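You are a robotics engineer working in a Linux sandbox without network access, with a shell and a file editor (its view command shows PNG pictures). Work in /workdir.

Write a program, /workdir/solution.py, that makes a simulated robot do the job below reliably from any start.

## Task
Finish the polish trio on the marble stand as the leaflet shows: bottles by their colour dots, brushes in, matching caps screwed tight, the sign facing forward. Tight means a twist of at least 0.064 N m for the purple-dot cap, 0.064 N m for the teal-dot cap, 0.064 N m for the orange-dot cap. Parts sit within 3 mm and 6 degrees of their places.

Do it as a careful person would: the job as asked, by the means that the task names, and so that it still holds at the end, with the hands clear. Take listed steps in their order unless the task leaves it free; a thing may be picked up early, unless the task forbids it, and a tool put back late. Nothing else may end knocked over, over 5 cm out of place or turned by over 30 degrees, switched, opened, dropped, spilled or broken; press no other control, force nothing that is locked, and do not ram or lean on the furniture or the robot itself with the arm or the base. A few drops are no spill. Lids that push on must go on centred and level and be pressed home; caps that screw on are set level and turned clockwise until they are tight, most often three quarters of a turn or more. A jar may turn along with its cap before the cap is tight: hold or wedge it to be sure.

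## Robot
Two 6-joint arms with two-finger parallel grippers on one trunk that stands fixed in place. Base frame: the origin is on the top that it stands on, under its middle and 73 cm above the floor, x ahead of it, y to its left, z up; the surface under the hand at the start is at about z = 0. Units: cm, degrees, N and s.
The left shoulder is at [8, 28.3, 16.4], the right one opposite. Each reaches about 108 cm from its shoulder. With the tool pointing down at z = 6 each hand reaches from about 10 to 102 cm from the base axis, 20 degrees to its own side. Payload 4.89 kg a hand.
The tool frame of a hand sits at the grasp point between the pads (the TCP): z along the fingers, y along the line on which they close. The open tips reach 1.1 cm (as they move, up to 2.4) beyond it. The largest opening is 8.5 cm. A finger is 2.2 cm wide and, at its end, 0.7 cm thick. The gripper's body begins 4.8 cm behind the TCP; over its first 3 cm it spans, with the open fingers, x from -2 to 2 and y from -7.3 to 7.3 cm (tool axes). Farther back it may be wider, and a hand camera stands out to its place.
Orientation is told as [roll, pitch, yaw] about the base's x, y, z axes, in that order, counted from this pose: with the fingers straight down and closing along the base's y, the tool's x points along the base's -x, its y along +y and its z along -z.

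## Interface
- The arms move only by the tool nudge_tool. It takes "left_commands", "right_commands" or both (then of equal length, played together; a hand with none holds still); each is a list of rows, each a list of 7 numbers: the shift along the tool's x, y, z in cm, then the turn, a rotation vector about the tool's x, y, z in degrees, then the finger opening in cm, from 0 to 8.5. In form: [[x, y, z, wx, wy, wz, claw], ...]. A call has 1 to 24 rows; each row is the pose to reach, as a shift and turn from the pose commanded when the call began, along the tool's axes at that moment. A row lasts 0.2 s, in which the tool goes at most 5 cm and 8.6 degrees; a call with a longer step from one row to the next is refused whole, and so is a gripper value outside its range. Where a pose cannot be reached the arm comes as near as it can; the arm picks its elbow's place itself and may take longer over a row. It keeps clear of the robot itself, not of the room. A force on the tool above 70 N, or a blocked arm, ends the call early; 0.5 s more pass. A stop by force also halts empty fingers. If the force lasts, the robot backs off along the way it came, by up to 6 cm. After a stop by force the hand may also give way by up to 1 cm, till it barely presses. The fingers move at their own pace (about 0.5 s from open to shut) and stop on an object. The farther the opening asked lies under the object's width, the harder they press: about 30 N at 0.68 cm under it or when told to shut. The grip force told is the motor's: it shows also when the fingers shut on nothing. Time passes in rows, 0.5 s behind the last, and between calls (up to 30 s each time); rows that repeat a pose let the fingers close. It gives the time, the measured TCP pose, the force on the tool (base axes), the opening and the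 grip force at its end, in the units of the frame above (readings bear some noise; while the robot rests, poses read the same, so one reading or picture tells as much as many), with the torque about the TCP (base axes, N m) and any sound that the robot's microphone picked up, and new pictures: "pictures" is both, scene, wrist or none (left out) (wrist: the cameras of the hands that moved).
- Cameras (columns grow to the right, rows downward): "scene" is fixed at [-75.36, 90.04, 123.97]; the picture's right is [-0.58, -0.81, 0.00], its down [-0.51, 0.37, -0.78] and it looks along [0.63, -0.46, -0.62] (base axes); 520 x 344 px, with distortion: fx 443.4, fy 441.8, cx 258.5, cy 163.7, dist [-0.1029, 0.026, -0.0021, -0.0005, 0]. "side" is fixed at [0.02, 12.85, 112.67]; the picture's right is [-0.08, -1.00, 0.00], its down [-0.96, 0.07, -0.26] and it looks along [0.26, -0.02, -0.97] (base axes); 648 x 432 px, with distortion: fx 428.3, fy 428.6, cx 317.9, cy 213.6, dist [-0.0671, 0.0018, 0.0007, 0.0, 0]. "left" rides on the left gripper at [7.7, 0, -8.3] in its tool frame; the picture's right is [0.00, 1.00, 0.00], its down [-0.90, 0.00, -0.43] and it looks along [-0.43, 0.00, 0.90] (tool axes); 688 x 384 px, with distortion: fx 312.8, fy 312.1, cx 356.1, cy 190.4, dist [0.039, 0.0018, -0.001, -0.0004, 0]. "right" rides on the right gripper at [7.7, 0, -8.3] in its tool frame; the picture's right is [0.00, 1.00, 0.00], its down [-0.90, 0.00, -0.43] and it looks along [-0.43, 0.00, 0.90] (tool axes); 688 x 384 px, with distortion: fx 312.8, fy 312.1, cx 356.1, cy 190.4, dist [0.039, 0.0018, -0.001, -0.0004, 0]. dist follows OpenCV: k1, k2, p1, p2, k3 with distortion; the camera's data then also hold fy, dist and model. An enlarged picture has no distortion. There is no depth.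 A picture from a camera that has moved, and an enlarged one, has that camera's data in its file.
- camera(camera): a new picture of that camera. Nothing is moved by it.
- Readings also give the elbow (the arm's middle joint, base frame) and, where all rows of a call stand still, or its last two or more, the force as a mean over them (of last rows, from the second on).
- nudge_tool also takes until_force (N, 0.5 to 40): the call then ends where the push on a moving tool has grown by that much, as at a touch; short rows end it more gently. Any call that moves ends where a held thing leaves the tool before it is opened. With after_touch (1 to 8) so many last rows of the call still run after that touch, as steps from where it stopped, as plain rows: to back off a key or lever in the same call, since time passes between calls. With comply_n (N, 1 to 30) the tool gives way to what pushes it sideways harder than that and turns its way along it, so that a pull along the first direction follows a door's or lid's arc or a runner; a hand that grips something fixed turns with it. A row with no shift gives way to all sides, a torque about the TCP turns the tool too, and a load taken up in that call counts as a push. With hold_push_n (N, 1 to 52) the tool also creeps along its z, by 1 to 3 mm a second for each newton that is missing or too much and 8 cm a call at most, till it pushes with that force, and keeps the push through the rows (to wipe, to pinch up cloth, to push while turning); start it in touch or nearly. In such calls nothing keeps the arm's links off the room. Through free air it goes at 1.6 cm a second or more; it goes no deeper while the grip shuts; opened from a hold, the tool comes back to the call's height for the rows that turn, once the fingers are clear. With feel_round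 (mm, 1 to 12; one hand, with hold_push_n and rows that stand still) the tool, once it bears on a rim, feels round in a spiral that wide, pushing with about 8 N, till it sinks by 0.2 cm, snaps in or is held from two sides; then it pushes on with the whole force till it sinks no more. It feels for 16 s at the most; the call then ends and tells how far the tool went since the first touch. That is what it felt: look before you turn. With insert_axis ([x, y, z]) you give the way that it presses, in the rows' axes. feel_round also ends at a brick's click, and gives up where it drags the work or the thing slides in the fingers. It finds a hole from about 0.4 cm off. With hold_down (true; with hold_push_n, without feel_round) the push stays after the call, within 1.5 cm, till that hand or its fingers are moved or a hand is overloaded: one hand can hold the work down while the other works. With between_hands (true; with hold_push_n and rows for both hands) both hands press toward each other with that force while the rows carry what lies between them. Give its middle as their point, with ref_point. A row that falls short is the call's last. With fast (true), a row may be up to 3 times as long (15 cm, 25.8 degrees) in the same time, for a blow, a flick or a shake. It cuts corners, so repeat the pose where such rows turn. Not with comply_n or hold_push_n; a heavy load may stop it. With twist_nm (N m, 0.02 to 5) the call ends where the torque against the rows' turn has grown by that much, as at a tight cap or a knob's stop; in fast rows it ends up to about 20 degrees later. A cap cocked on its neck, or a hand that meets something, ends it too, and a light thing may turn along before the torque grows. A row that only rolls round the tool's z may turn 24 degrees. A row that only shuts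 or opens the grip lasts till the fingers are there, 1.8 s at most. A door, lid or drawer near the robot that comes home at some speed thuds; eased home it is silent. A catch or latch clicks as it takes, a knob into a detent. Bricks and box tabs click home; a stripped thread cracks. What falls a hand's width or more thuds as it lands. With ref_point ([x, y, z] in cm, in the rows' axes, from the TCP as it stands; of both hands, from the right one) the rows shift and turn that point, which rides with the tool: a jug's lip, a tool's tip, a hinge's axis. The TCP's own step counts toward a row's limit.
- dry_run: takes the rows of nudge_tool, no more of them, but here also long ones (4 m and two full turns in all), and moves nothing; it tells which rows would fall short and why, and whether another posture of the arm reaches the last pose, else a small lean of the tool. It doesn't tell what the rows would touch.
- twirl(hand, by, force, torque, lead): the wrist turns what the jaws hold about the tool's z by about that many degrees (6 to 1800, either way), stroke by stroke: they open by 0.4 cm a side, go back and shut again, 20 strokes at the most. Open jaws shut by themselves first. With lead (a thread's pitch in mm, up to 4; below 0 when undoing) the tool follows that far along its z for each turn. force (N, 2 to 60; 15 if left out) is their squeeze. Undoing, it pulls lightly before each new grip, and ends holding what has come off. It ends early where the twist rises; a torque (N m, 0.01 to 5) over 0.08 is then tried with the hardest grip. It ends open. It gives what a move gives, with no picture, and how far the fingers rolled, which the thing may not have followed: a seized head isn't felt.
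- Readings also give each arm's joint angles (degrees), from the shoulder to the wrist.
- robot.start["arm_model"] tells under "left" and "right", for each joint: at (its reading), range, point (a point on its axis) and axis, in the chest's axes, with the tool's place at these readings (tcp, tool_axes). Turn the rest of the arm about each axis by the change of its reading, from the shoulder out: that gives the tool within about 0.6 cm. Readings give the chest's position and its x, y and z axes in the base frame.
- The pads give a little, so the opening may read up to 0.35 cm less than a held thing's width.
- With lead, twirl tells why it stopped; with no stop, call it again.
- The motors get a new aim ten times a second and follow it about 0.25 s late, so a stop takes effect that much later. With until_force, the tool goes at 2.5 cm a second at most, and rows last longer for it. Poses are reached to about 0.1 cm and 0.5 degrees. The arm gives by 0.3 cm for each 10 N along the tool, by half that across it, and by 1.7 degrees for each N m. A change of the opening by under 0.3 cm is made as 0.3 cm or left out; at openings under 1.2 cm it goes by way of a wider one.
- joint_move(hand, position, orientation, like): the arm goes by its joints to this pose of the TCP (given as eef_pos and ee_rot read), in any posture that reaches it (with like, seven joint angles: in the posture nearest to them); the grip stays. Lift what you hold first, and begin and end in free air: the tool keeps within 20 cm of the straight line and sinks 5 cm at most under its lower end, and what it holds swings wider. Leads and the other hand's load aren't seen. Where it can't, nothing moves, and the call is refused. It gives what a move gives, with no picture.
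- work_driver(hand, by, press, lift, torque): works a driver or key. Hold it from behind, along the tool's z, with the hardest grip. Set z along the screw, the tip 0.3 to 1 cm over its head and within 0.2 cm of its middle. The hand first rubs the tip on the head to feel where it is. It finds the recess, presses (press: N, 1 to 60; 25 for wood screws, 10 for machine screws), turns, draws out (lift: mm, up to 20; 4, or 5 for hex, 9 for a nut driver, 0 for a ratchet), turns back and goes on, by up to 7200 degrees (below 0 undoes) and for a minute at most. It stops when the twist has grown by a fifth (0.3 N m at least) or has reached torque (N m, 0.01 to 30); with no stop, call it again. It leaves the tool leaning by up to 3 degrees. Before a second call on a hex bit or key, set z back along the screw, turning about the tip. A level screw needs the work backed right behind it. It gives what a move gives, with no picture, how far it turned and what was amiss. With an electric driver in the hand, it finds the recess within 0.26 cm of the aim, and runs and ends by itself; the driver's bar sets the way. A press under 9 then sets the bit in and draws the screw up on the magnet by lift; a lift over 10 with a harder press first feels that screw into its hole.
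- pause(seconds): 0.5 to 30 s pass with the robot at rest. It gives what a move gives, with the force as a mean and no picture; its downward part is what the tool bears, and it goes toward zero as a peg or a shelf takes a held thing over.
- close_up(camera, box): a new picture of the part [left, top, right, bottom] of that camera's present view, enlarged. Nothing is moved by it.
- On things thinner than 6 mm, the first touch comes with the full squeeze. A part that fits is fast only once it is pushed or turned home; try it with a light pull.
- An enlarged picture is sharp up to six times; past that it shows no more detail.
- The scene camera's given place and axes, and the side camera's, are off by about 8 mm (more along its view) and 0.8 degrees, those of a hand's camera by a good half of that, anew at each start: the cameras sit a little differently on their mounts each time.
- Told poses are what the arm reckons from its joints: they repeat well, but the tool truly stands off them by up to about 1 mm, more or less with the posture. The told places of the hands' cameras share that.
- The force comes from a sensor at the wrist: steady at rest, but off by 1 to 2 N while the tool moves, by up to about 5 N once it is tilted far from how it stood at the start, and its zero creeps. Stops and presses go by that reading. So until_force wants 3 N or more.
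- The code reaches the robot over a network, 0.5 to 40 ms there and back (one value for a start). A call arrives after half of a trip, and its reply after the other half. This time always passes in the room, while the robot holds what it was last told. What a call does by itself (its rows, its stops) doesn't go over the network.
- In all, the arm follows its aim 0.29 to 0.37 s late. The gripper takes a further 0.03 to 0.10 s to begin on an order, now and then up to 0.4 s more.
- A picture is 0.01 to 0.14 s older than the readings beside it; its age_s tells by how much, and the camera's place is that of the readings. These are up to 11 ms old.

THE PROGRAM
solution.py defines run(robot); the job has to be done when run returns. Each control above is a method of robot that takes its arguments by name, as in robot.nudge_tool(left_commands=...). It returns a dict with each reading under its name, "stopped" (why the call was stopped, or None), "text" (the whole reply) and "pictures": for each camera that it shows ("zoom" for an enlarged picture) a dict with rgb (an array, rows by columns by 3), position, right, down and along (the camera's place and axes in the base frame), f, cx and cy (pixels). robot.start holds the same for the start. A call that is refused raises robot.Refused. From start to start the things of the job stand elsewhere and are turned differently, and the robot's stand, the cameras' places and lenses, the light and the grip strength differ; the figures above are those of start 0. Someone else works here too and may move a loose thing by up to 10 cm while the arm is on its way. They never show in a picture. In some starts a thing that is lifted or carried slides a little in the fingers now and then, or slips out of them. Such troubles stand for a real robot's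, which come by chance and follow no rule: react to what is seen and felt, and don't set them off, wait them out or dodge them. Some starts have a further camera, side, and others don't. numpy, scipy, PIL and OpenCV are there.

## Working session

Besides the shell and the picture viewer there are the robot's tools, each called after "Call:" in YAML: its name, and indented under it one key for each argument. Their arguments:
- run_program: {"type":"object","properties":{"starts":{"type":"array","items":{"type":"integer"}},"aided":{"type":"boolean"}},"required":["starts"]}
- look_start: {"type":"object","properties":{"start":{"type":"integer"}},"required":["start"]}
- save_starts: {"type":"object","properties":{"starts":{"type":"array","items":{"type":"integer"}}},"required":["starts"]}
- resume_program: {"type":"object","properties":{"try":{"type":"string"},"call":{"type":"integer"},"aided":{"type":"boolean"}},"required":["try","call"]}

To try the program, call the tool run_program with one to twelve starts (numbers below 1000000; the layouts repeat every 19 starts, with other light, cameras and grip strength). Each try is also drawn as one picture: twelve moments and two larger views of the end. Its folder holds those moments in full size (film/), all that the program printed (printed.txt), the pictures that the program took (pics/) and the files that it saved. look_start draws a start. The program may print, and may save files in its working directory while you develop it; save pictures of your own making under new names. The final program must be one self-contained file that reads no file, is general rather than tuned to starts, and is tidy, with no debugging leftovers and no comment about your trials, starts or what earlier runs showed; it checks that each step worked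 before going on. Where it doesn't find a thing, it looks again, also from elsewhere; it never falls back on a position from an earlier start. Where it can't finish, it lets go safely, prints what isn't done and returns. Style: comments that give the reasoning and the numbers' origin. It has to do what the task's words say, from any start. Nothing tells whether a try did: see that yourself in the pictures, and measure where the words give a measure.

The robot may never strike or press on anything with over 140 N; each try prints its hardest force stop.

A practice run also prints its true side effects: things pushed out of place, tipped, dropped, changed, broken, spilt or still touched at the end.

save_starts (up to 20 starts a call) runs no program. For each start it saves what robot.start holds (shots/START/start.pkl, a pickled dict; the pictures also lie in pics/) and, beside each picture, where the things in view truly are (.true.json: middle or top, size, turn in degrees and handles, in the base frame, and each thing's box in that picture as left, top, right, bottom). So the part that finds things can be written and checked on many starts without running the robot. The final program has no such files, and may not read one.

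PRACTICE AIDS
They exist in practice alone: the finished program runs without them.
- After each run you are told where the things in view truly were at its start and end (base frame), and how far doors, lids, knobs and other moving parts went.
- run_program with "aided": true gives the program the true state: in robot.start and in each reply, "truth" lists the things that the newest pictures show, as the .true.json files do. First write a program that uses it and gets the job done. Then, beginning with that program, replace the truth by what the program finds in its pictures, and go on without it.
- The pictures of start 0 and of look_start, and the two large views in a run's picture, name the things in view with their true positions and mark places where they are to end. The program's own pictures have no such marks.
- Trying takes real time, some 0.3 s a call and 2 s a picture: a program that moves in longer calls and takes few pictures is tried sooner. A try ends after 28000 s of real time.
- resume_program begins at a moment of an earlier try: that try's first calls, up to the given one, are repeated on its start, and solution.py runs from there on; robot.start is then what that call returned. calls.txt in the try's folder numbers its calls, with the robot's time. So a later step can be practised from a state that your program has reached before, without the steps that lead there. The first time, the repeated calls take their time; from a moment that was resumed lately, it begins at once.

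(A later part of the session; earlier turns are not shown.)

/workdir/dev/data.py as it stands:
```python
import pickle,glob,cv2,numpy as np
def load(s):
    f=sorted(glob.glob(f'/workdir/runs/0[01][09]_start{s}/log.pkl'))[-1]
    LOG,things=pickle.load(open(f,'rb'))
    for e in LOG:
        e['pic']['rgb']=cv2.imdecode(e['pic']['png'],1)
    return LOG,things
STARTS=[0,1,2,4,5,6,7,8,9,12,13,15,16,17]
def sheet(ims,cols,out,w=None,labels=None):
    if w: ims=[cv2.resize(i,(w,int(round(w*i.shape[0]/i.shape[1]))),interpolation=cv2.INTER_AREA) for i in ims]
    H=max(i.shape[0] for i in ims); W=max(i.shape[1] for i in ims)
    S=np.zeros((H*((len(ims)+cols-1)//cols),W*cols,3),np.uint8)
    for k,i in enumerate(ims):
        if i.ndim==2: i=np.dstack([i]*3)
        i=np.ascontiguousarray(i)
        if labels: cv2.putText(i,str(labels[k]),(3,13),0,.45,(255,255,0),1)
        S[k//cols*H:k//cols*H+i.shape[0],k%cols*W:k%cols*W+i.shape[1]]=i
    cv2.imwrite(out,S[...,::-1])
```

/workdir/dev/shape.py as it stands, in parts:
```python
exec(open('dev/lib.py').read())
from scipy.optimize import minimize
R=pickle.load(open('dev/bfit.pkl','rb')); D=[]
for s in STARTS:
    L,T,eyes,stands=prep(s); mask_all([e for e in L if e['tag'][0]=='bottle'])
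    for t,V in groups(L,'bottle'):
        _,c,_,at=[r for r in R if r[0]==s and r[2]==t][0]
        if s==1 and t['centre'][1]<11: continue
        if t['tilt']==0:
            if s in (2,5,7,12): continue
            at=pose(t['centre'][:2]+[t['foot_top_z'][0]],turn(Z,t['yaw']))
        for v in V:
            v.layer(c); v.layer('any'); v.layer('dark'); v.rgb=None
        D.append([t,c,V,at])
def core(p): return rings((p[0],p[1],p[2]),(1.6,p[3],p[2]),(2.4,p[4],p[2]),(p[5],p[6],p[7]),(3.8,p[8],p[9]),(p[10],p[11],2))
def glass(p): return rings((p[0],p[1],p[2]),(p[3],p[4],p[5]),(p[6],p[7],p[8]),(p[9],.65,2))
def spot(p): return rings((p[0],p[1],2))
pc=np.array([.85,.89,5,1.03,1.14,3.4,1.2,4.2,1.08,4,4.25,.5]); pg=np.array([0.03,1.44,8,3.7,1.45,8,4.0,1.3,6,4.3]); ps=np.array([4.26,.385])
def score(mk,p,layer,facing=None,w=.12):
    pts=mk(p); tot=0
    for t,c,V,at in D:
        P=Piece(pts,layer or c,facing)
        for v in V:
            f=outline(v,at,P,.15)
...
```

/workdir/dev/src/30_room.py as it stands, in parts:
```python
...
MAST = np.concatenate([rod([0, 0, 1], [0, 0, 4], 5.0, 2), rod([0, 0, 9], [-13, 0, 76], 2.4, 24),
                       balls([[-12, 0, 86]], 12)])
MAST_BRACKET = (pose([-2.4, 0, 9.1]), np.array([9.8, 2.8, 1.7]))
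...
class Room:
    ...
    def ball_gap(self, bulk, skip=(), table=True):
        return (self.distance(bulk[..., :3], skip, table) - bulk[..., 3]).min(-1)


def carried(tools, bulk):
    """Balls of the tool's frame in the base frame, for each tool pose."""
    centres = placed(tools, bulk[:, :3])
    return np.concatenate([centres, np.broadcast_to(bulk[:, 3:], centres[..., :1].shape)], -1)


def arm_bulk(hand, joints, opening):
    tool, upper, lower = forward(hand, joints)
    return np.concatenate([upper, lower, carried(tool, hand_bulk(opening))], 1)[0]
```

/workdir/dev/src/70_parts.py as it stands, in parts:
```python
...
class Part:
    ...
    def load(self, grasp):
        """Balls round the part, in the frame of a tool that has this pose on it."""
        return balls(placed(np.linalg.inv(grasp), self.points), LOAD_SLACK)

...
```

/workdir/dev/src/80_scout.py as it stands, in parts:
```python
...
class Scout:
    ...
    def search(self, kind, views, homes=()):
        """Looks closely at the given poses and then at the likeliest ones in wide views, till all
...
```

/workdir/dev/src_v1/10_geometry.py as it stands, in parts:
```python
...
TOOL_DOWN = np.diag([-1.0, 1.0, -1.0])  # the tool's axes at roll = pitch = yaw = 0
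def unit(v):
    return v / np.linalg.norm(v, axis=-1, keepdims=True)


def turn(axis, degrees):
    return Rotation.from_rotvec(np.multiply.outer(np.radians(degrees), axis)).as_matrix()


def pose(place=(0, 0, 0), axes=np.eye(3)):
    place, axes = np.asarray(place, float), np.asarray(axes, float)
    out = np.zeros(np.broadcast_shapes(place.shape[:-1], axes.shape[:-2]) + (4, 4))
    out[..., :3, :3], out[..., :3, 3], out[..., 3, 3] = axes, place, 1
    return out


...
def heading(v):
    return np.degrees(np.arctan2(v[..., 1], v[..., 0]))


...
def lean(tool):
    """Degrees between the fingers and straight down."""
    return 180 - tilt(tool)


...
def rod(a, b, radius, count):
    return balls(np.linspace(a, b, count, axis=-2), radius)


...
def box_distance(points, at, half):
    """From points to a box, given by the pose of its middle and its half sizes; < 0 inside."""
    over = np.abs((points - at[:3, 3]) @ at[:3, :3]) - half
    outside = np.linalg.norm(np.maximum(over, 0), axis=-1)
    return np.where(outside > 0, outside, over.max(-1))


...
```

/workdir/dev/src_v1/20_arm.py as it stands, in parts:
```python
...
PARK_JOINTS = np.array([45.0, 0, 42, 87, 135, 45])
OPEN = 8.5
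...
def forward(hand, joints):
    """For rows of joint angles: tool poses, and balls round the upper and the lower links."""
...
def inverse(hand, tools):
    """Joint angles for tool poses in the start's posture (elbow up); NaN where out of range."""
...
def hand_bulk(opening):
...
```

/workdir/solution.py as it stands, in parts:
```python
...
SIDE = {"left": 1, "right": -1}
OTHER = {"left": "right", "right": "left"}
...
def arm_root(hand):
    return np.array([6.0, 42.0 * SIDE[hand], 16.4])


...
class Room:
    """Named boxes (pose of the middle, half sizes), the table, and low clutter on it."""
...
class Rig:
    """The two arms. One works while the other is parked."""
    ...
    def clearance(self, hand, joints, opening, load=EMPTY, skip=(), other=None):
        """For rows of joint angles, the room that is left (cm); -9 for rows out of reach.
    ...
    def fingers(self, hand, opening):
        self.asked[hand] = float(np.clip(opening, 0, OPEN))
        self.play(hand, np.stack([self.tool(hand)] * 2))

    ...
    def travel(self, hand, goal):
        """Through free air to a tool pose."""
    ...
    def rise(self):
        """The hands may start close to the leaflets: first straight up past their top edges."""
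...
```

View /workdir/dev/a.png

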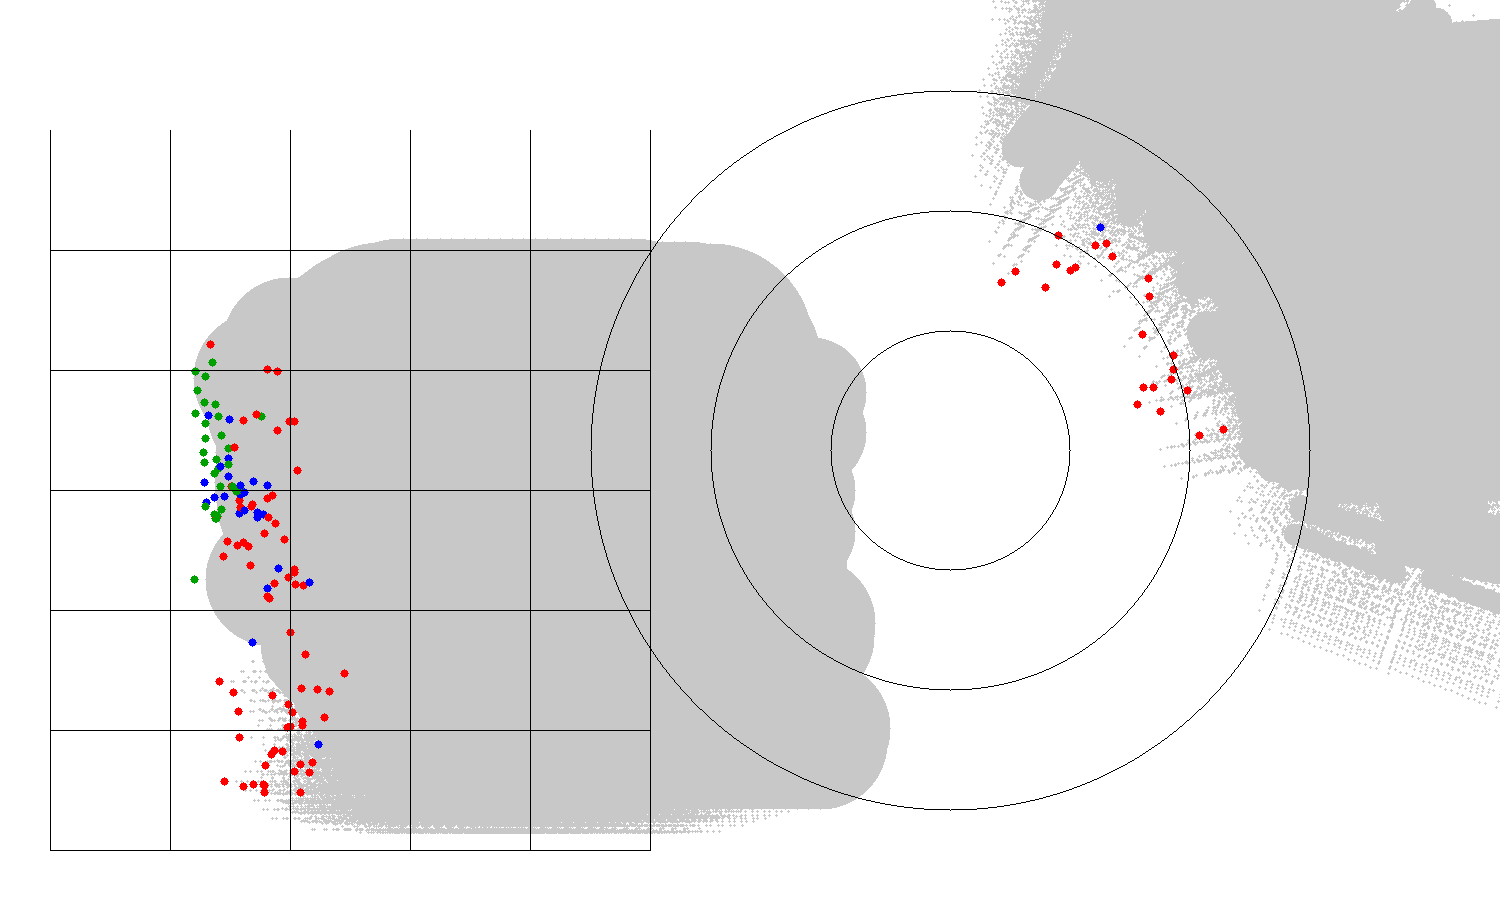

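```bash
cd /workdir; cat > dev/t2.py <<'E'
exec(open('dev/lib.py').read())
import re
D=pickle.load(open('runs/019_start36/probe.pkl','rb')); h='left'
rows=[]
for i,d in enumerate(D):
    if not d or i%3: continue
    m=re.search(r'\(row (\d+): ([^;]*); short by (\S+) cm',d['text'])
    if not m or 'body' not in m[2] or int(m[1])<6: continue
    k=int(m[1])-1; P=d['P'][k].copy(); u=unit(d['P'][k-1][:3,3]-P[:3,3]); P[:3,3]+=u*(float(m[3])-.2)
    tool,up,lo=forward(h,inverse(h,P)); mast=ball_gap(np.concatenate([up[0,8:],lo[0]]),MAST)
    if mast<3.2: continue
    rel=P[:3,3]-[6,-42,0]; 
    # direction to the axis in tool frame
    t=unit(-rel*[1,1,0])@P[:3,:3]
    rows.append((np.hypot(*rel[:2]),rel[2],heading(rel),t,d['w'],lean(P),P))
rows.sort(key=lambda r:(round(r[5]),abs(r[3][1])))
for r in rows: print('r %.1f z %.1f az %4.0f'%r[:3],r[3],r[4],round(r[5]))
E
python3 dev/t2.py
```

```text
r 14.7 z 3.3 az   42 [0.74 0.67 0.  ] 2.0 0
r 15.8 z 3.3 az   45 [0.63 0.78 0.  ] 5.7 0
r 15.5 z 3.0 az   51 [ 0.6 -0.8  0. ] 4.0 0
r 13.7 z 4.6 az   37 [ 0.58 -0.82  0.  ] 5.7 0
r 14.4 z 4.1 az   37 [ 0.57 -0.82  0.  ] 4.0 0
r 15.0 z 7.4 az   31 [-0.56 -0.83  0.  ] 2.0 0
r 14.5 z 6.6 az   18 [0.54 0.84 0.  ] 4.0 0
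r 16.7 z 3.5 az   26 [0.52 0.86 0.  ] 5.7 0
r 15.7 z 5.4 az   59 [ 0.4  -0.91  0.  ] 4.0 0
r 16.5 z 3.1 az   11 [0.3  0.95 0.  ] 4.0 0
r 15.3 z 7.0 az   24 [0.23 0.97 0.  ] 5.7 0
r 17.6 z 3.6 az   41 [ 0.14 -0.99  0.  ] 4.0 0
r 15.1 z 5.0 az   22 [ 0.1  -0.99  0.  ] 4.0 0
r 11.8 z 3.6 az   66 [-0.93  0.26  0.25] 5.7 15
r 13.7 z 7.2 az   22 [-0.77 -0.6   0.21] 2.0 15
r 14.2 z 4.4 az   30 [0.73 0.65 0.2 ] 4.0 15
r 15.6 z 3.4 az   70 [ 0.56 -0.82  0.15] 4.0 15
r 15.0 z 7.5 az   56 [ 0.54 -0.83  0.15] 4.0 15
r 14.7 z 4.8 az   12 [0.25 0.97 0.07] 5.7 15
r 16.1 z 3.6 az    7 [0.23 0.97 0.06] 4.0 15
r 16.1 z 5.8 az   -7 [-0.16 -0.99  0.04] 2.0 15
r 15.9 z 7.5 az   56 [-0.16 -0.99  0.04] 2.0 15
r 15.7 z 6.8 az    6 [-0.09 -1.    0.02] 4.0 15
r 10.6 z 4.2 az    8 [-0.86 -0.09  0.5 ] 2.0 30
r 11.7 z 7.7 az   11 [ 0.85 -0.17  0.49] 5.7 30
r 12.0 z 7.6 az   27 [-0.85 -0.22  0.49] 5.7 30
r 10.7 z 6.1 az   59 [-0.84 -0.22  0.49] 4.0 30
r 12.2 z 5.4 az   68 [-0.83  0.27  0.48] 4.0 30
r 11.7 z 4.1 az   47 [-0.83 -0.3   0.48] 4.0 30
r 13.2 z 7.2 az   26 [-0.77 -0.45  0.45] 5.7 30
r 12.7 z 4.5 az   45 [ 0.71 -0.57  0.41] 5.7 30
r 13.7 z 6.6 az   60 [ 0.71 -0.57  0.41] 5.7 30
r 13.1 z 4.7 az   12 [0.7  0.59 0.4 ] 2.0 30
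r 13.2 z 5.5 az   13 [-0.68 -0.62  0.39] 4.0 30
r 14.6 z 4.3 az   46 [-0.58 -0.74  0.33] 4.0 30
r 14.9 z 4.4 az   59 [ 0.57 -0.75  0.33] 2.0 30
r 14.1 z 4.0 az    2 [0.55 0.77 0.32] 2.0 30
r 14.4 z 4.1 az   23 [ 0.53 -0.79  0.3 ] 5.7 30
r 14.5 z 7.9 az   72 [-0.52  0.8   0.3 ] 2.0 30
r 14.8 z 7.8 az   37 [-0.51 -0.81  0.29] 2.0 30
r 15.2 z 6.2 az   44 [-0.47 -0.84  0.27] 5.7 30
r 14.9 z 3.2 az   -2 [-0.42 -0.87  0.24] 5.7 30
r 17.8 z 3.8 az   68 [-0.37 -0.9  -0.22] 4.0 30
r 15.8 z 7.8 az    1 [ 0.16 -0.98 -0.09] 4.0 30
r 16.2 z 4.8 az   77 [ 0.14 -0.99  0.08] 4.0 30
r 17.8 z 4.3 az  -21 [-0.05  1.   -0.03] 4.0 30
r 17.5 z 4.3 az  -17 [0. 1. 0.] 4.0 30
r 11.0 z 3.6 az   31 [-0.71  0.06  0.71] 4.0 45
r 9.8 z 3.5 az   52 [0.7 0.1 0.7] 5.7 45
r 10.5 z 6.6 az   47 [0.7 0.1 0.7] 4.0 45
r 11.5 z 3.0 az   26 [-0.7   0.18  0.7 ] 5.7 45
r 9.9 z 8.0 az   54 [-0.69  0.19  0.69] 2.0 45
r 10.6 z 7.4 az   51 [-0.69 -0.22  0.69] 4.0 45
r 12.7 z 4.3 az   47 [0.63 0.45 0.63] 4.0 45
r 12.7 z 3.5 az    9 [0.61 0.51 0.61] 4.0 45
r 13.9 z 6.0 az   69 [ 0.58 -0.56  0.58] 4.0 45
r 13.6 z 4.5 az   54 [ 0.58 -0.58  0.58] 2.0 45
r 14.1 z 4.6 az   42 [0.55 0.62 0.55] 2.0 45
r 13.7 z 5.9 az   17 [-0.54 -0.65  0.54] 4.0 45
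r 13.9 z 7.7 az   73 [-0.53  0.67  0.53] 2.0 45
r 13.6 z 5.0 az   32 [ 0.49 -0.72  0.49] 4.0 45
r 15.5 z 5.6 az   36 [-0.28 -0.92  0.28] 5.7 45
r 15.6 z 3.2 az  -11 [-0.28 -0.92  0.28] 4.0 45
r 15.7 z 4.4 az  -10 [-0.26 -0.93  0.26] 2.0 45
r 15.3 z 3.2 az    5 [-0.2  -0.96  0.2 ] 5.7 45
r 15.4 z 6.5 az   27 [ 0.18 -0.97 -0.18] 5.7 45
r 18.1 z 3.3 az   -6 [ 0.15 -0.98 -0.15] 5.7 45
r 16.8 z 5.2 az   11 [ 0.14 -0.98 -0.14] 2.0 45
r 15.5 z 7.6 az   67 [-0.13 -0.98 -0.13] 2.0 45
r 16.2 z 5.0 az   41 [-0.1  -0.99  0.1 ] 4.0 45
```

```bash
cd /workdir; cat > dev/t.py <<'E'
exec(open('dev/lib.py').read())
import re,collections
D=pickle.load(open('runs/019_start36/probe.pkl','rb'))
h='left'
idle = arm_bulk('right', PARK_JOINTS, OPEN); idle=idle[idle[:,3]>1]
def gaps(P):
    J=inverse(h,P); tool,up,lo=forward(h,J); hb=hand_bulk(OPEN); g=carried(tool,hb)[0]
    mine=np.concatenate([g,lo[0],up[0,8:]]); names=['finger']*(len(hb)-9)+['palm']*3+['body']*2+['box']*2+['cam','strut']+['lo%d'%j for j in range(lo.shape[1])]+['up']*(up.shape[1]-8)
    others={'idle':idle,'mast':MAST,'own':up[0]}
    best=(99,)
    for n,o in others.items():
        mm=mine if n!='own' else np.concatenate([g,lo[0,11:]]); nn=names if n!='own' else names[:len(g)]+names[len(g)+11:]
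        G=np.linalg.norm(mm[:,None,:3]-o[None,:,:3],axis=2)-mm[:,None,3]-o[None,:,3]
        a,b=np.unravel_index(G.argmin(),G.shape)
        if G.min()<best[0]: best=(float(round(G.min(),2)),n,int(b),nn[a])
    G=box_distance(mine[:,:3],*MAST_BRACKET)-mine[:,3]
    if G.min()<best[0]: best=(float(round(G.min(),2)),'bracket',0,names[G.argmin()])
    return best
R=collections.defaultdict(list)
for i,d in enumerate(D):
    if not d: continue
    m=re.search(r'\(row (\d+): ([^;]*); short by (\S+) cm',d['text'])
    if not m or 'meet' not in m[2] or int(m[1])<6: continue
    k=int(m[1])-1; P=d['P'][k].copy(); u=unit(d['P'][k-1][:3,3]-P[:3,3]); P[:3,3]+=u*(float(m[3]))
    b=gaps(P); R[(b[1],b[2] if b[1]!='mast' else 0,b[3])].append(b[0])
for k in sorted(R): print(k,len(R[k]),np.percentile(R[k],[0,50,100]))
P=pose([14.89,-32.7,6.44],Rotation.from_euler('xyz',[0,-14.6,-169.6],degrees=True).as_matrix()@TOOL_DOWN); print(gaps(P))
E
python3 dev/t.py
```

```text
('bracket', 0, 'finger') 4 [-1.15 -0.32  0.19]
('bracket', 0, 'lo15') 1 [1.74 1.74 1.74]
('bracket', 0, 'palm') 2 [0.26 0.3  0.33]
('idle', 0, 'finger') 20 [2.13 3.21 4.05]
('idle', 1, 'finger') 14 [2.67 3.94 4.35]
('idle', 2, 'cam') 1 [0.23 0.23 0.23]
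('idle', 2, 'finger') 14 [0.95 3.   4.12]
('idle', 3, 'box') 3 [1.06 1.53 2.17]
('idle', 3, 'cam') 10 [0.53 1.13 3.5 ]
('idle', 3, 'finger') 13 [0.85 1.71 2.76]
('idle', 4, 'box') 5 [1.15 1.44 1.64]
('idle', 4, 'cam') 15 [0.27 0.81 3.35]
('idle', 5, 'box') 3 [1.33 1.35 1.43]
('idle', 5, 'cam') 8 [0.32 0.73 3.04]
('idle', 5, 'finger') 1 [1.31 1.31 1.31]
('idle', 6, 'cam') 3 [0.65 1.27 2.71]
('idle', 6, 'finger') 4 [-0.2   0.73  1.09]
('idle', 7, 'cam') 1 [1.27 1.27 1.27]
('idle', 7, 'finger') 1 [1.59 1.59 1.59]
('mast', 0, 'finger') 5 [-0.95  0.48  0.6 ]
('mast', 0, 'lo2') 7 [1.09 1.72 2.92]
('own', 0, 'finger') 1 [2.21 2.21 2.21]
('own', 1, 'finger') 3 [2.27 2.82 3.16]
('own', 4, 'lo13') 2 [3.3  3.31 3.32]
('own', 5, 'cam') 1 [0.35 0.35 0.35]
('own', 6, 'box') 3 [1.49 2.05 2.91]
('own', 6, 'cam') 16 [0.23 1.63 3.09]
('own', 6, 'finger') 7 [1.21 1.64 2.25]
('own', 7, 'box') 1 [2.19 2.19 2.19]
('own', 7, 'cam') 14 [0.92 1.1  2.35]
('own', 7, 'finger') 28 [1.28 1.71 2.88]
('own', 8, 'box') 14 [1.72 2.05 3.06]
('own', 8, 'cam') 29 [0.25 1.01 2.65]
('own', 8, 'finger') 16 [1.47 2.08 2.84]
(3.13, 'idle', 4, 'box')
```

```bash
cd /workdir; cat > dev/t2.py <<'E'
exec(open('dev/lib.py').read())
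import re
D=pickle.load(open('runs/019_start36/probe.pkl','rb')); h='left'
rows=[]
for i,d in enumerate(D):
    if not d or i%3: continue
    m=re.search(r'\(row (\d+): ([^;]*); short by (\S+) cm',d['text'])
    if not m or 'body' not in m[2] or int(m[1])<6: continue
    k=int(m[1])-1; P=d['P'][k].copy(); u=unit(d['P'][k-1][:3,3]-P[:3,3]); P[:3,3]+=u*(float(m[3]))
    tool,up,lo=forward(h,inverse(h,P)); mast=ball_gap(np.concatenate([up[0,8:],lo[0]]),MAST)
    if mast<3.2: continue
    rows.append(P)
P=np.array(rows); hb=hand_bulk(OPEN); G=carried(P,hb)
res=[]
for z0 in np.arange(-4,8,1.):
  for z1 in np.arange(z0,16,1.):
    cap=rod([6,-42,z0],[6,-42,z1],0,12); g=ball_gap(G,cap); res.append((g.std(),z0,z1,g.min(),np.median(g),g.max()))
res.sort(); print(np.array(res[:6]))
_,z0,z1,*_=res[0]; cap=rod([6,-42,z0],[6,-42,z1],0,12)
Gd=np.linalg.norm(G[:,:,None,:3]-cap[:,:3],axis=3)-G[:,:,None,3]
for p,g in sorted(zip(P,Gd),key=lambda t:t[1].min()):
    a,b=np.unravel_index(g.argmin(),g.shape); rel=p[:3,3]-[6,-42,0]
    print('%.2f'%g.min(),hb[a],cap[b,2].round(1),round(lean(p)),unit(-rel*[1,1,0])@p[:3,:3])
for s in range(19):
    L,T=load(s)
    for t in T:
        if any(k in t['name'] for k in ('cap','polish bottle')):
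            c=np.array(t['centre']); r=min(np.hypot(c[0]-6,c[1]+42),np.hypot(c[0]-6,c[1]-42))
            if r<20 or np.hypot(c[0],c[1])<14: print(s,t['name'],c,'r %.1f'%r,t['yaw'],t.get('tilt'))
E
python3 dev/t2.py
```

```text
[[ 0.54 -4.    4.    9.01 10.36 11.05]
 [ 0.54 -3.    4.    9.01 10.36 11.05]
 [ 0.54 -2.    4.    9.01 10.36 11.05]
 [ 0.54 -1.    4.    9.01 10.36 11.05]
 [ 0.54  0.    4.    9.01 10.36 11.05]
 [ 0.54  2.    4.    9.01 10.36 11.05]]
9.01 [ 0.4  -6.65 -3.98  0.9 ] 4.0 45 [ 0.18 -0.97 -0.18]
9.03 [1.1  4.25 1.12 0.  ] 3.3 45 [0.7 0.1 0.7]
9.06 [ 0.4  -6.65 -3.98  0.9 ] 4.0 0 [ 0.1  -0.99  0.  ]
9.14 [ 0.4  -6.65 -3.98  0.9 ] 4.0 0 [ 0.58 -0.82  0.  ]
9.22 [ 0.4   6.65 -3.98  0.9 ] 4.0 15 [0.25 0.97 0.07]
9.40 [-1.1  -4.25  1.12  0.  ] 4.0 30 [-0.84 -0.22  0.49]
9.41 [ 1.1  -5.    1.12  0.  ] 4.0 30 [ 0.71 -0.57  0.41]
9.44 [ 1.1  -5.    1.12  0.  ] 4.0 45 [ 0.49 -0.72  0.49]
9.46 [ 0.4  -6.65 -3.98  0.9 ] 4.0 0 [ 0.57 -0.82  0.  ]
9.58 [-1.1   4.25  1.12  0.  ] 4.0 45 [-0.69  0.19  0.69]
9.64 [1.1  5.   1.12 0.  ] 4.0 30 [0.7  0.59 0.4 ]
9.64 [1.1  5.   1.12 0.  ] 3.3 45 [0.61 0.51 0.61]
9.65 [-1.1  -5.    1.12  0.  ] 4.0 30 [-0.68 -0.62  0.39]
9.71 [1.1  5.   1.12 0.  ] 3.3 30 [0.55 0.77 0.32]
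9.74 [-1.1  -4.25  1.12  0.  ] 4.0 45 [-0.69 -0.22  0.69]
9.77 [ 0.4  -6.65 -3.98  0.9 ] 4.0 45 [ 0.14 -0.98 -0.14]
9.80 [-0.4  -6.65 -3.98  0.9 ] 4.0 45 [-0.13 -0.98 -0.13]
9.85 [-0.75 -5.65  0.52  0.  ] 3.3 45 [-0.2  -0.96  0.2 ]
9.88 [-1.1  -4.25  1.12  0.  ] 4.0 30 [-0.86 -0.09  0.5 ]
9.89 [-1.1  -4.25  1.12  0.  ] 4.0 30 [-0.83 -0.3   0.48]
9.90 [ 0.4   6.65 -3.98  0.9 ] 4.0 0 [0.3  0.95 0.  ]
9.92 [ 0.4   6.65 -3.98  0.9 ] 4.0 15 [0.23 0.97 0.06]
9.94 [ 1.1  -5.    1.12  0.  ] 4.0 30 [ 0.53 -0.79  0.3 ]
9.97 [-0.75 -5.65  0.52  0.  ] 3.3 30 [-0.42 -0.87  0.24]
10.00 [1.1  4.25 1.12 0.  ] 4.0 45 [0.7 0.1 0.7]
10.01 [0.75 5.65 0.52 0.  ] 4.0 0 [0.54 0.84 0.  ]
10.03 [-1.1  -5.    1.12  0.  ] 4.0 45 [-0.54 -0.65  0.54]
10.05 [1.1  5.   1.12 0.  ] 4.0 45 [0.63 0.45 0.63]
10.13 [ 1.1  -5.    1.12  0.  ] 4.0 45 [ 0.58 -0.58  0.58]
10.16 [0.75 5.65 0.52 0.  ] 4.0 0 [0.23 0.97 0.  ]
10.20 [-1.1   4.25  1.12  0.  ] 3.3 45 [-0.7   0.18  0.7 ]
10.23 [-1.1   4.25  1.12  0.  ] 3.3 45 [-0.71  0.06  0.71]
10.33 [-1.1   4.25  1.12  0.  ] 2.5 15 [-0.93  0.26  0.25]
10.34 [ 0.   -6.8  -5.55  1.2 ] 4.0 45 [ 0.15 -0.98 -0.15]
10.36 [ 0.4  -6.65 -3.98  0.9 ] 4.0 0 [ 0.6 -0.8  0. ]
10.36 [-1.1  -5.    1.12  0.  ] 4.0 30 [-0.58 -0.74  0.33]
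10.39 [ 0.4  -6.65 -3.98  0.9 ] 4.0 0 [ 0.4  -0.91  0.  ]
10.40 [-0.75 -5.65  0.52  0.  ] 3.3 45 [-0.28 -0.92  0.28]
10.41 [-0.75 -5.65  0.52  0.  ] 4.0 45 [-0.28 -0.92  0.28]
10.41 [1.1  5.   1.12 0.  ] 4.0 45 [0.55 0.62 0.55]
10.42 [-0.75 -5.65  0.52  0.  ] 4.0 45 [-0.26 -0.93  0.26]
10.43 [ 0.   -6.8  -5.55  1.2 ] 4.0 30 [-0.37 -0.9  -0.22]
10.44 [ 0.4  -6.65 -3.98  0.9 ] 4.0 30 [ 0.14 -0.99  0.08]
10.49 [ 1.    5.25 -3.38  0.9 ] 4.0 0 [0.74 0.67 0.  ]
10.51 [ 1.1  -5.    1.12  0.  ] 4.0 30 [ 0.57 -0.75  0.33]
10.52 [1.1  5.   1.12 0.  ] 3.3 15 [0.73 0.65 0.2 ]
10.54 [-1.1   4.25  1.12  0.  ] 4.0 30 [-0.83  0.27  0.48]
10.55 [-0.75 -5.65  0.52  0.  ] 4.0 15 [-0.09 -1.    0.02]
10.55 [ 1.1  -5.    1.12  0.  ] 4.0 30 [ 0.71 -0.57  0.41]
10.55 [-1.1   5.    1.12  0.  ] 4.0 30 [-0.52  0.8   0.3 ]
10.57 [-1.1  -5.    1.12  0.  ] 4.0 30 [-0.47 -0.84  0.27]
10.59 [-1.1  -5.    1.12  0.  ] 4.0 15 [-0.77 -0.6   0.21]
10.60 [-0.4  -6.65 -3.98  0.9 ] 4.0 45 [-0.1  -0.99  0.1 ]
10.61 [-1.1   5.    1.12  0.  ] 4.0 45 [-0.53  0.67  0.53]
10.61 [ 0.4  -6.65 -3.98  0.9 ] 4.0 30 [ 0.16 -0.98 -0.09]
10.64 [-0.4  -6.65 -3.98  0.9 ] 4.0 15 [-0.16 -0.99  0.04]
10.69 [ 1.1  -5.    1.12  0.  ] 4.0 45 [ 0.58 -0.56  0.58]
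10.75 [-0.75 -5.65  0.52  0.  ] 4.0 0 [-0.56 -0.83  0.  ]
10.76 [-1.1  -5.    1.12  0.  ] 4.0 30 [-0.51 -0.81  0.29]
10.79 [ 0.4   6.65 -3.98  0.9 ] 4.0 0 [0.63 0.78 0.  ]
10.79 [ 1.1  -5.    1.12  0.  ] 4.0 15 [ 0.54 -0.83  0.15]
10.81 [-0.75 -5.65  0.52  0.  ] 4.0 15 [-0.16 -0.99  0.04]
10.87 [ 0.4  -6.65 -3.98  0.9 ] 4.0 0 [ 0.14 -0.99  0.  ]
10.87 [-1.1  -5.    1.12  0.  ] 4.0 30 [-0.77 -0.45  0.45]
10.90 [-0.4   6.65 -3.98  0.9 ] 4.0 30 [0. 1. 0.]
10.94 [ 1.1  -4.25  1.12  0.  ] 4.0 30 [ 0.85 -0.17  0.49]
10.99 [-1.1  -4.25  1.12  0.  ] 4.0 30 [-0.85 -0.22  0.49]
10.99 [ 0.75 -5.65  0.52  0.  ] 3.3 15 [ 0.56 -0.82  0.15]
11.01 [-0.4   6.65 -3.98  0.9 ] 4.0 30 [-0.05  1.   -0.03]
11.05 [ 0.4   6.65 -3.98  0.9 ] 4.0 0 [0.52 0.86 0.  ]
2 orange-dot cap [  7.8 -22.4   1. ] r 19.7 -139.0 90Traceback (most recent call last):
  File "/workdir/dev/t2.py", line 25, in <module>
    L,T=load(s)
        ~~~~^^^
  File "/workdir/dev/data.py", line 3, in load
    f=sorted(glob.glob(f'/workdir/runs/0[01][09]_start{s}/log.pkl'))[-1]
      ~~~~~~~~~~~~~~~~~~~~~~~~~~~~~~~~~~~~~~~~~~~~~~~~~~~~~~~~~~~~~~^^^^
IndexError: list index out of range
```

```bash
cd /workdir; cat >> dev/t2.py <<'E'
E
python3 - <<'E'
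import re
s=open('/workdir/dev/t2.py').read()
s=s[:s.index('res=[]')]+'''
from scipy.optimize import minimize
cap=rod([6,-42,0],[6,-42,4],0,12)
Gd=np.linalg.norm(G[:,:,None,:3]-cap[:,:3],axis=3)-G[:,:,None,3]
o=[]
for p,g,gg in zip(P,Gd,G):
    a,b=np.unravel_index(g.argmin(),g.shape); rel=gg[a,:3]-[6,-42,0]; o.append((heading(rel),g.min(),rel[2],gg[a,3]))
o.sort(); print(np.array(o).round(1).tolist())
def f(v,show=False):
    x,y,top,R=v; rel=G[...,:3]-[x,y,0]
    d=np.hypot(np.maximum(np.hypot(rel[...,0],rel[...,1])-R,0),np.maximum(rel[...,2]-top,0))-G[...,3]
    g=d.min(1)
    if show: print(np.sort(g))
    return g.std()
r=minimize(f,[6,-42,8,6],method='Nelder-Mead'); print(r.x,r.fun); f(r.x,1)
for yaw in (0,20,45,70):
  def f(v,show=False):
    g=(box_distance(G[...,:3],pose([6,-42,0],turn(Z,v[3])),np.abs(v[:3]))-G[...,3]).min(1)
    if show: print(np.percentile(g,[0,50,100]))
    return g.std()+.01*abs(g.mean()-2)
  r=minimize(f,[6,6,8,yaw+.1],method='Nelder-Mead'); print(r.x,r.fun); f(r.x,1)
'''
open('/workdir/dev/t2.py','w').write(s)
E
python3 dev/t2.py; cat dev/data.py; ls shots | head -30
```

```text
[[-11.4, 10.9, 7.2, 0.0], [-10.8, 11.0, 7.6, 0.9], [-5.0, 10.9, 7.5, 0.9], [-3.4, 10.4, 3.4, 0.0], [-2.7, 10.4, 4.5, 0.0], [3.2, 10.6, 9.8, 0.9], [3.6, 10.2, 3.0, 0.0], [4.1, 10.5, 6.5, 0.0], [6.7, 10.2, 3.6, 0.0], [6.7, 10.3, 7.2, 1.2], [7.7, 10.6, 11.1, 0.9], [9.7, 9.9, 3.4, 0.0], [9.8, 10.0, 3.1, 0.0], [12.0, 9.9, 3.7, 0.0], [13.6, 9.7, 3.6, 0.0], [13.8, 9.1, 8.5, 0.9], [15.6, 9.5, 8.0, 0.9], [17.7, 9.4, 4.9, 0.0], [19.1, 9.9, 7.5, 0.9], [20.2, 9.1, 9.0, 0.9], [20.2, 9.9, 7.1, 0.9], [21.5, 9.8, 7.8, 0.9], [25.0, 9.4, 4.1, 0.0], [27.3, 9.2, 8.7, 0.9], [27.4, 10.2, 6.5, 0.0], [27.6, 9.6, 7.9, 0.0], [30.6, 9.6, 4.3, 0.0], [30.7, 9.6, 5.1, 0.0], [30.9, 9.6, 3.5, 0.0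], [30.9, 10.4, 7.0, 0.9], [32.5, 9.9, 3.8, 0.0], [32.8, 10.0, 6.1, 0.0], [33.1, 10.0, 5.9, 0.0], [35.6, 9.0, 9.0, 0.9], [36.3, 10.1, 4.5, 0.0], [38.9, 10.9, 7.6, 0.9], [40.3, 10.6, 6.4, 0.0], [41.7, 10.5, 6.2, 0.0], [41.8, 11.0, 7.5, 0.9], [43.9, 10.4, 5.8, 0.0], [44.3, 10.3, 2.8, 0.0], [45.6, 10.8, 6.9, 0.0], [45.6, 10.4, 9.4, 0.9], [46.2, 10.8, 6.7, 0.0], [46.3, 10.5, 3.6, 0.0], [46.7, 10.8, 7.4, 0.0], [47.6, 10.9, 6.8, 0.0], [47.6, 10.5, 4.0, 0.0], [47.8, 10.5, 5.0, 0.0], [48.7, 11.0, 7.2, 0.0], [50.6, 10.7, 6.0, 0.0], [51.5, 10.6, 5.7, 0.0], [54.8, 9.8, 10.1, 0.9], [56.2, 10.8, 7.2, 0.0], [57.0, 11.0, 3.1, 0.0], [57.8, 10.6, 7.7, 0.0], [58.2, 10.4, 4.6, 0.0], [58.9, 10.4, 3.9, 0.0], [58.9, 10.5, 6.6, 0.9], [59.8, 10.6, 8.1, 0.9], [61.5, 10.6, 7.5, 0.0], [61.6, 10.4, 8.5, 0.9], [65.4, 10.8, 7.3, 0.9], [68.6, 9.9, 3.7, 0.0], [69.3, 10.1, 4.3, 0.0], [70.5, 10.4, 8.6, 1.2], [71.7, 10.0, 6.6, 0.0], [75.9, 9.7, 7.4, 0.0], [78.7, 9.0, 3.5, 0.0], [83.2, 9.4, 5.7, 0.0]]
[  4.6  -42.77   6.8   11.95] 0.18845208388496945
[-0.64 -0.52 -0.52 -0.44 -0.36 -0.36 -0.35 -0.27 -0.16 -0.09 -0.08  0.    0.    0.    0.    0.    0.    0.    0.    0.    0.    0.    0.    0.    0.    0.    0.    0.
  0.    0.    0.    0.    0.    0.    0.    0.    0.    0.    0.    0.    0.    0.    0.    0.    0.    0.    0.    0.    0.    0.03  0.05  0.06  0.07  0.07  0.07  0.08
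  0.08  0.09  0.1   0.1   0.13  0.17  0.19  0.21  0.23  0.29  0.34  0.36  0.37  0.37]
[ 5.65  3.72  5.6  20.73] 0.23770688248515043
[3.39 3.93 4.48]
[ 5.65  3.72  5.6  20.73] 0.23770688241801116
[3.39 3.93 4.48]
[ 5.65  3.72  5.6  20.73] 0.23770688244973567
[3.39 3.93 4.48]
[  3.72   5.65   5.6  110.73] 0.23770688241222418
[3.39 3.93 4.48]
import pickle,glob,cv2,numpy as np
def load(s):
    f=sorted(glob.glob(f'/workdir/runs/0[01][09]_start{s}/log.pkl'))[-1]
    LOG,things=pickle.load(open(f,'rb'))
    for e in LOG:
        e['pic']['rgb']=cv2.imdecode(e['pic']['png'],1)
    return LOG,things
STARTS=[0,1,2,4,5,6,7,8,9,12,13,15,16,17]
def sheet(ims,cols,out,w=None,labels=None):
    if w: ims=[cv2.resize(i,(w,int(round(w*i.shape[0]/i.shape[1]))),interpolation=cv2.INTER_AREA) for i in ims]
    H=max(i.shape[0] for i in ims); W=max(i.shape[1] for i in ims)
    S=np.zeros((H*((len(ims)+cols-1)//cols),W*cols,3),np.uint8)
    for k,i in enumerate(ims):
        if i.ndim==2: i=np.dstack([i]*3)
        i=np.ascontiguousarray(i)
        if labels: cv2.putText(i,str(labels[k]),(3,13),0,.45,(255,255,0),1)
        S[k//cols*H:k//cols*H+i.shape[0],k%cols*W:k%cols*W+i.shape[1]]=i
    cv2.imwrite(out,S[...,::-1])
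0
1
10
11
12
13
14
15
16
17
18
2
3
4
5
6
7
8
9
```

```bash
cd /workdir; cat > dev/t.py <<'E'
exec(open('dev/lib.py').read())
import json
P=pose([14.89,-32.7,6.44],Rotation.from_euler('xyz',[0,-14.6,-169.6],degrees=True).as_matrix()@TOOL_DOWN)
for w in (4,8.5):
    G=carried(P[None],hand_bulk(w))
    print(w,ball_gap(G,rod([6,-42,0],[6,-42,4],0,12)),(box_distance(G[...,:3],pose([6,-42,0],turn(Z,20.7)),np.array([5.65,3.72,5.6]))-G[...,3]).min(1))
for s in range(19):
    T={}
    for f in glob.glob(f'shots/{s}/pics/*.true.json'):
        j=json.load(open(f)); j=j['things'] if isinstance(j,dict) and 'things' in j else j
        for t in j: T[(t['name'],tuple(t.get('centre',t.get('middle',[0]))))]=t
    for t in T.values():
        if any(k in t['name'] for k in ('dot cap','polish bottle')):
            c=np.array(t['centre']); r=min(np.hypot(c[0]-6,c[1]+42),np.hypot(c[0]-6,c[1]-42))
            if r<20 or np.hypot(c[0],c[1])<14: print(s,t['name'],c,'r %.1f'%r,t['yaw'],t.get('tilt'))
E
python3 dev/t.py
```

```text
4 [10.02] [3.85]
8.5 [9.57] [3.73]
2 orange-dot cap [  7.8 -22.4   1. ] r 19.7 -139.0 90
4 open polish bottle [9.2 1.  2.7] r 41.1 149.0 0
4 teal-dot cap [ 13.1 -24.2   1. ] r 19.2 22.0 90
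4 orange-dot cap [ 23.3 -39.7   1. ] r 17.5 -86.0 90
8 open polish bottle [16.4 30.2  1.5] r 15.7 35.0 90
8 open polish bottle [ 9.9 25.4  2.9] r 17.1 -33.0 12
9 open polish bottle [13.3  1.3  2.7] r 41.3 -68.0 0
9 teal-dot cap [ 14.7 -32.3   1. ] r 13.0 55.0 90
10 orange-dot cap [ 17.2 -35.1   1. ] r 13.2 -178.0 90
12 orange-dot cap [ 14.5 -29.1   1. ] r 15.4 24.0 90
13 teal-dot cap [ 15.1 -25.9   1. ] r 18.5 52.0 90
15 open polish bottle [ 4.3 10.5  2.7] r 31.5 102.0 0
16 open polish bottle [ 6.2 -6.   2.7] r 36.0 72.0 0
16 orange-dot cap [ 19.6 -36.1   1.6] r 14.8 128.0 90
17 open polish bottle [12.4  3.6  1.5] r 38.9 -109.0 90
17 teal-dot cap [ 10.5 -24.1   1. ] r 18.5 152.0 90
17 orange-dot cap [ 13.7 -33.    1.6] r 11.8 -80.0 90
18 open polish bottle [12.3  1.9  2.7] r 40.6 -156.0 0
```

```bash
cd /workdir; cat dev/src/*.py > solution.py; cat >> solution.py <<'E'

def run(robot):
    import pickle, re
    room = Room(); room.boxes = {'bracket': MAST_BRACKET}
    rig = Rig(robot, room)
    rig.rise()
    rng = np.random.default_rng(1); out = []
    for h in SIDE:
        rig.travel(h, pose([36, 0, 38], TOOL_DOWN))
        for w in (3.0, 5.5):
          rig.fingers(h, w); n0 = len(out); tries = 0
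          while len(out) < n0 + 150 and tries < 9000:
            tries += 1
            own = len(out) % 3 == 0
            o = h if own else OTHER[h]; c = arm_root(o) * [1, 1, 0]
            a = -SIDE[o] * rng.uniform(-25, 100); u = turn(Z, a)[:, 0]
            axes = turn(Z, a + rng.uniform(-60, 60)) @ turn(Y, rng.uniform(15, 58)) @ turn(Z, rng.choice([0, 180]) + rng.choice([0, 0, 1]) * rng.uniform(-40, 40)) @ TOOL_DOWN
            z = rng.uniform(2, 5)
            rs = np.arange(26, 4, -0.25); tools = pose(c + rs[:, None] * u + z * Z, axes)
            g = ball_gap(carried(tools, hand_bulk(w)), rod(c, c + 4 * Z, 0, 4))
            if g.min() > 8: continue
            k = np.argmax(g < 8); idx = np.arange(k - 19, k + 1)
            if idx[0] < 0: continue
            J = inverse(h, tools[idx])
            if not np.isfinite(J).all() or rig.clearance(h, J[:12], w).min() < 0.3: continue
            start = rig.tool(h); Js = inverse(h, start)[0]
            way = np.linspace(Js, J[0], 5)
            P = np.concatenate([forward(h, way[1:])[0], tools[idx]])
            steps = np.linalg.inv(start) @ P
            rows = np.c_[steps[:, :3, 3], Rotation.from_matrix(steps[:, :3, :3]).as_rotvec(degrees=True), np.full(len(P), w)]
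            try: r = robot.dry_run(**{h + '_commands': rows.tolist()})
            except robot.Refused as e:
                print('ref', e); continue
            out.append(dict(P=P, w=w, h=h, o=o, text=r['text']))
    pickle.dump(out, open('probe.pkl', 'wb'))
    print('done', len(out))
E
```

```text
(no output)
```

Call:
run_program:
  starts: [36]

```text
start 36: the program ran to its end; ended at 52 s after 611 calls; force stops 0; side effects: none; picture: runs/020_start36/film.png
truly, at the start (base frame, cm): open polish bottle middle [28.6, 4.7, 3.3], turned -135.0 degrees; polish brush middle [30.8, -32.0, 4.4], turned -118.0 degrees; open polish bottle middle [27.4, 14.6, 3.3], turned -103.0 degrees; polish brush middle [28.9, -35.7, 4.4], turned -118.0 degrees; open polish bottle middle [12.4, 3.6, 1.5], turned -109.0 degrees; polish brush middle [26.9, -39.4, 4.4], turned -118.0 degrees; header sign middle [34.8, 9.5, 6.4], turned -97.0 degrees; purple-dot cap middle [30.2, -21.6, 1.0], turned -149.0 degrees; teal-dot cap middle [10.5, -24.1, 1.0], turned 152.0 degrees; orange-dot cap middle [13.7, -33.0, 1.6], turned -80.0 degrees; swatch stick middle [34.9, 29.8, 1.8], turned -89.0 degrees; leaflet middle [55.0, -10.9, 13.3], turned -87.0 degrees; swatch stick middle [31.3, 29.8, 1.8], turned -90.0 degrees; leaflet middle [53.4, 51.5, 13.3], turned -90.0 degrees; swatch stick middle [27.6, 29.8, 1.8], turned -91.0 degrees; bottle board middle [27.9, 10.3, 1.3], turned -97.0 degrees
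truly, at the end (base frame, cm): open polish bottle middle [28.6, 4.7, 3.3], turned -135.0 degrees; polish brush middle [30.8, -32.0, 4.4], turned -118.0 degrees; open polish bottle middle [27.4, 14.6, 3.3], turned -103.0 degrees; polish brush middle [28.9, -35.7, 4.4], turned -118.0 degrees; open polish bottle middle [12.4, 3.6, 1.5], turned -109.0 degrees; polish brush middle [26.9, -39.4, 4.4], turned -118.0 degrees; header sign middle [34.8, 9.5, 6.4], turned -97.0 degrees; purple-dot cap middle [30.2, -21.6, 1.0], turned -149.0 degrees; teal-dot cap middle [10.5, -24.1, 1.0], turned 152.0 degrees; orange-dot cap middle [13.7, -33.0, 1.6], turned -80.0 degrees; leaflet middle [55.0, -10.9, 13.3], turned -87.0 degrees; bottle board middle [27.9, 10.3, 1.3], turned -97.0 degrees; marble bottle stand middle [26.0, -10.0, 1.4], turned -90.0 degrees
done 600
```

```bash
cd /workdir; cat > dev/t2.py <<'E'
exec(open('dev/lib.py').read())
import re,collections
from scipy.optimize import minimize
D=pickle.load(open('runs/020_start36/probe.pkl','rb'))
G=collections.defaultdict(list)
for d in D:
    m=re.search(r'\(row (\d+): ([^;]*); short by (\S+) cm',d['text'])
    if not m or 'body' not in m[2] or int(m[1])<6: continue
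    k=int(m[1])-1; P=d['P'][k].copy(); u=unit(d['P'][k-1][:3,3]-P[:3,3]); P[:3,3]+=u*(float(m[3])); h=d['h']
    tool,up,lo=forward(h,inverse(h,P)); mast=ball_gap(np.concatenate([up[0,8:],lo[0]]),MAST)
    g=carried(tool,hand_bulk(d['w']))
    if mast<3.2 or ball_gap(np.concatenate([g,lo[:,11:]],1),up[:,4:])<3.4: continue
    G[(h,d['o'],d['w'])].append(P)
for k,P in G.items():
    P=np.array(P); c=arm_root(k[1])*[1,1,0]; o=[]
    for w in (k[2],8.5):
        g=carried(P,hand_bulk(w)); o.append(np.percentile(ball_gap(g,rod(c,c+4*Z,0,5)),[0,50,100]))
        for yaw in (20.7,-20.7): o.append(np.percentile((box_distance(g[...,:3],pose(c,turn(Z,yaw)),np.array([5.65,3.72,5.6]))-g[...,3]).min(1),[0,50,100]))
    print(k,len(P),*o)
E
python3 dev/t2.py
```

```text
('left', 'right', 3.0) 85 [ 8.32  9.64 10.95] [2.5  3.5  4.73] [1.59 4.64 6.8 ] [ 7.5   9.24 11.36] [1.44 3.07 5.41] [0.73 4.25 7.09]
('left', 'left', 3.0) 32 [ 8.44  9.76 10.41] [1.74 5.28 6.46] [2.35 3.48 5.09] [ 7.85  9.97 11.51] [1.91 5.08 7.3 ] [1.8  4.03 6.55]
('left', 'left', 5.5) 25 [ 8.97  9.87 10.43] [2.58 5.08 6.53] [2.22 3.6  5.73] [ 8.7   9.94 11.35] [2.92 5.13 7.11] [2.76 3.97 6.87]
('left', 'right', 5.5) 91 [ 8.15  9.65 10.89] [2.35 3.55 4.29] [2.   3.85 6.64] [ 8.36  9.71 11.44] [2.52 3.61 5.04] [1.65 4.08 6.9 ]
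('right', 'left', 3.0) 87 [ 8.22  9.58 10.38] [2.09 4.29 6.59] [2.49 3.57 4.57] [ 7.74  9.38 11.77] [1.11 4.32 6.86] [1.63 3.36 5.72]
('right', 'right', 3.0) 31 [ 8.06  9.4  10.25] [2.1  3.46 5.6 ] [1.33 3.97 6.27] [ 7.76  9.13 11.31] [1.49 3.57 4.94] [1.47 3.49 6.51]
('right', 'right', 5.5) 32 [ 8.51  9.52 10.25] [2.15 3.46 5.53] [2.15 4.36 6.14] [ 8.27  9.76 11.26] [2.16 3.98 5.99] [1.67 4.24 6.77]
('right', 'left', 5.5) 87 [ 8.38  9.66 10.7 ] [2.24 5.05 6.51] [2.42 3.6  4.45] [ 8.09  9.81 11.34] [1.76 4.88 7.12] [2.07 3.52 5.02]
```

```bash
cd /workdir; cat dev/plan_test.py; cat dev/mock.py | head -40
```

```text
exec(open('/workdir/dev/lib.py').read())
import re
from mock import Mock
def setup(run):
    L=log(run); J=Job(Mock(0)); R=[e for e in L if e['tag']=='room'][0]
    J.room.boxes.clear(); J.room.clutter=R['clutter'].astype('f4'); sc=J.scout
    for k,b in R['boxes'].items():
        m=re.match(r'(purple|teal|orange)? ?(bottle|cap|brush|sign)\d+',k)
        if m:
            kind=KINDS[m[2]]; p=Part(kind,m[1],b[0]@pose(-Z*kind.half[2])); p.hand='left'; sc.note(p)
        else: J.room.boxes[k]=b
    st=J.room.boxes['stand'][0]@pose(-Z*1.4); sc.stands=dict(left=st,right=st); sc.dots=list(COLOURS)
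    free=[c for c in COLOURS if c not in [p.colour for p in sc.known(CAP)]]
    for p in sc.known(CAP): p.colour=p.colour or free.pop()
    return J
def solve(J,kinds=(BOTTLE,CAP),verbose=True):
    out=[]
    for kind in kinds:
        for _ in range(10):
            if not J.empty(kind): break
            t=time.time()
            try: part,pocket,plan=J.choose(kind)
            except Setback as e: out.append('!!'+str(e)); break
            out.append(f"{part.kind.name[:3]}{(part.colour or ' ')[0]}:{plan.goal.name[:4]}{plan.hand[0]} {lean(part.at@plan.grasp):.0f}/{lean(plan.target@plan.grasp):.0f} o{plan.opening-plan.width:.1f}"+(f" side{np.linalg.norm(plan.sidestep):.1f}" if plan.sidestep.any() else '')+f" {time.time()-t:.0f}s")
            part.at=plan.target; part.hand=plan.hand
            if kind is CAP and plan.goal.name=='seat': part.tight=True; part.at=shifted(part.at,-.3*Z)
            J.scout.note(part)
        else: out.append('!!loop')
    return out
if __name__=='__main__':
    for run in sys.argv[1:]:
        print(run,' | '.join(solve(setup(run))),flush=True)
import pickle
class Mock:
    class Refused(Exception): pass
    def __init__(s,start):
        s.start=pickle.load(open(f'shots/{start}/start.pkl','rb')); s.state=dict(s.start); s.rows=0
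    def nudge_tool(s,**k):
        for h in SIDE:
            rows=k.get(h+'_commands')
            if not rows: continue
            rows=np.array(rows); d=np.diff(np.vstack([np.zeros(7),rows]),axis=0); s.rows+=len(rows)
            if np.linalg.norm(d[:,:3],axis=1).max()>5 : raise s.Refused('cm')
            Rr=Rotation.from_rotvec(np.vstack([np.zeros(3),rows[:,3:6]]),degrees=True)
            if np.degrees((Rr[:-1].inv()*Rr[1:]).magnitude()).max()>8.6: raise s.Refused('deg')
            T=pose(s.state[h+'_eef_pos'],Rotation.from_euler('xyz',s.state[h+'_ee_rot'],degrees=True).as_matrix()@TOOL_DOWN)@pose(rows[-1,:3],Rr[-1].as_matrix())
            s.state=dict(s.state); s.state[h+'_eef_pos']=T[:3,3].tolist(); s.state[h+'_ee_rot']=Rotation.from_matrix(T[:3,:3]@TOOL_DOWN).as_euler('xyz',degrees=True).tolist()
            s.state[h+'_joint angles']=np.insert(inverse(h,T)[0],2,0).tolist(); s.state[h+'_width']=rows[-1,6]
        return s.state
```

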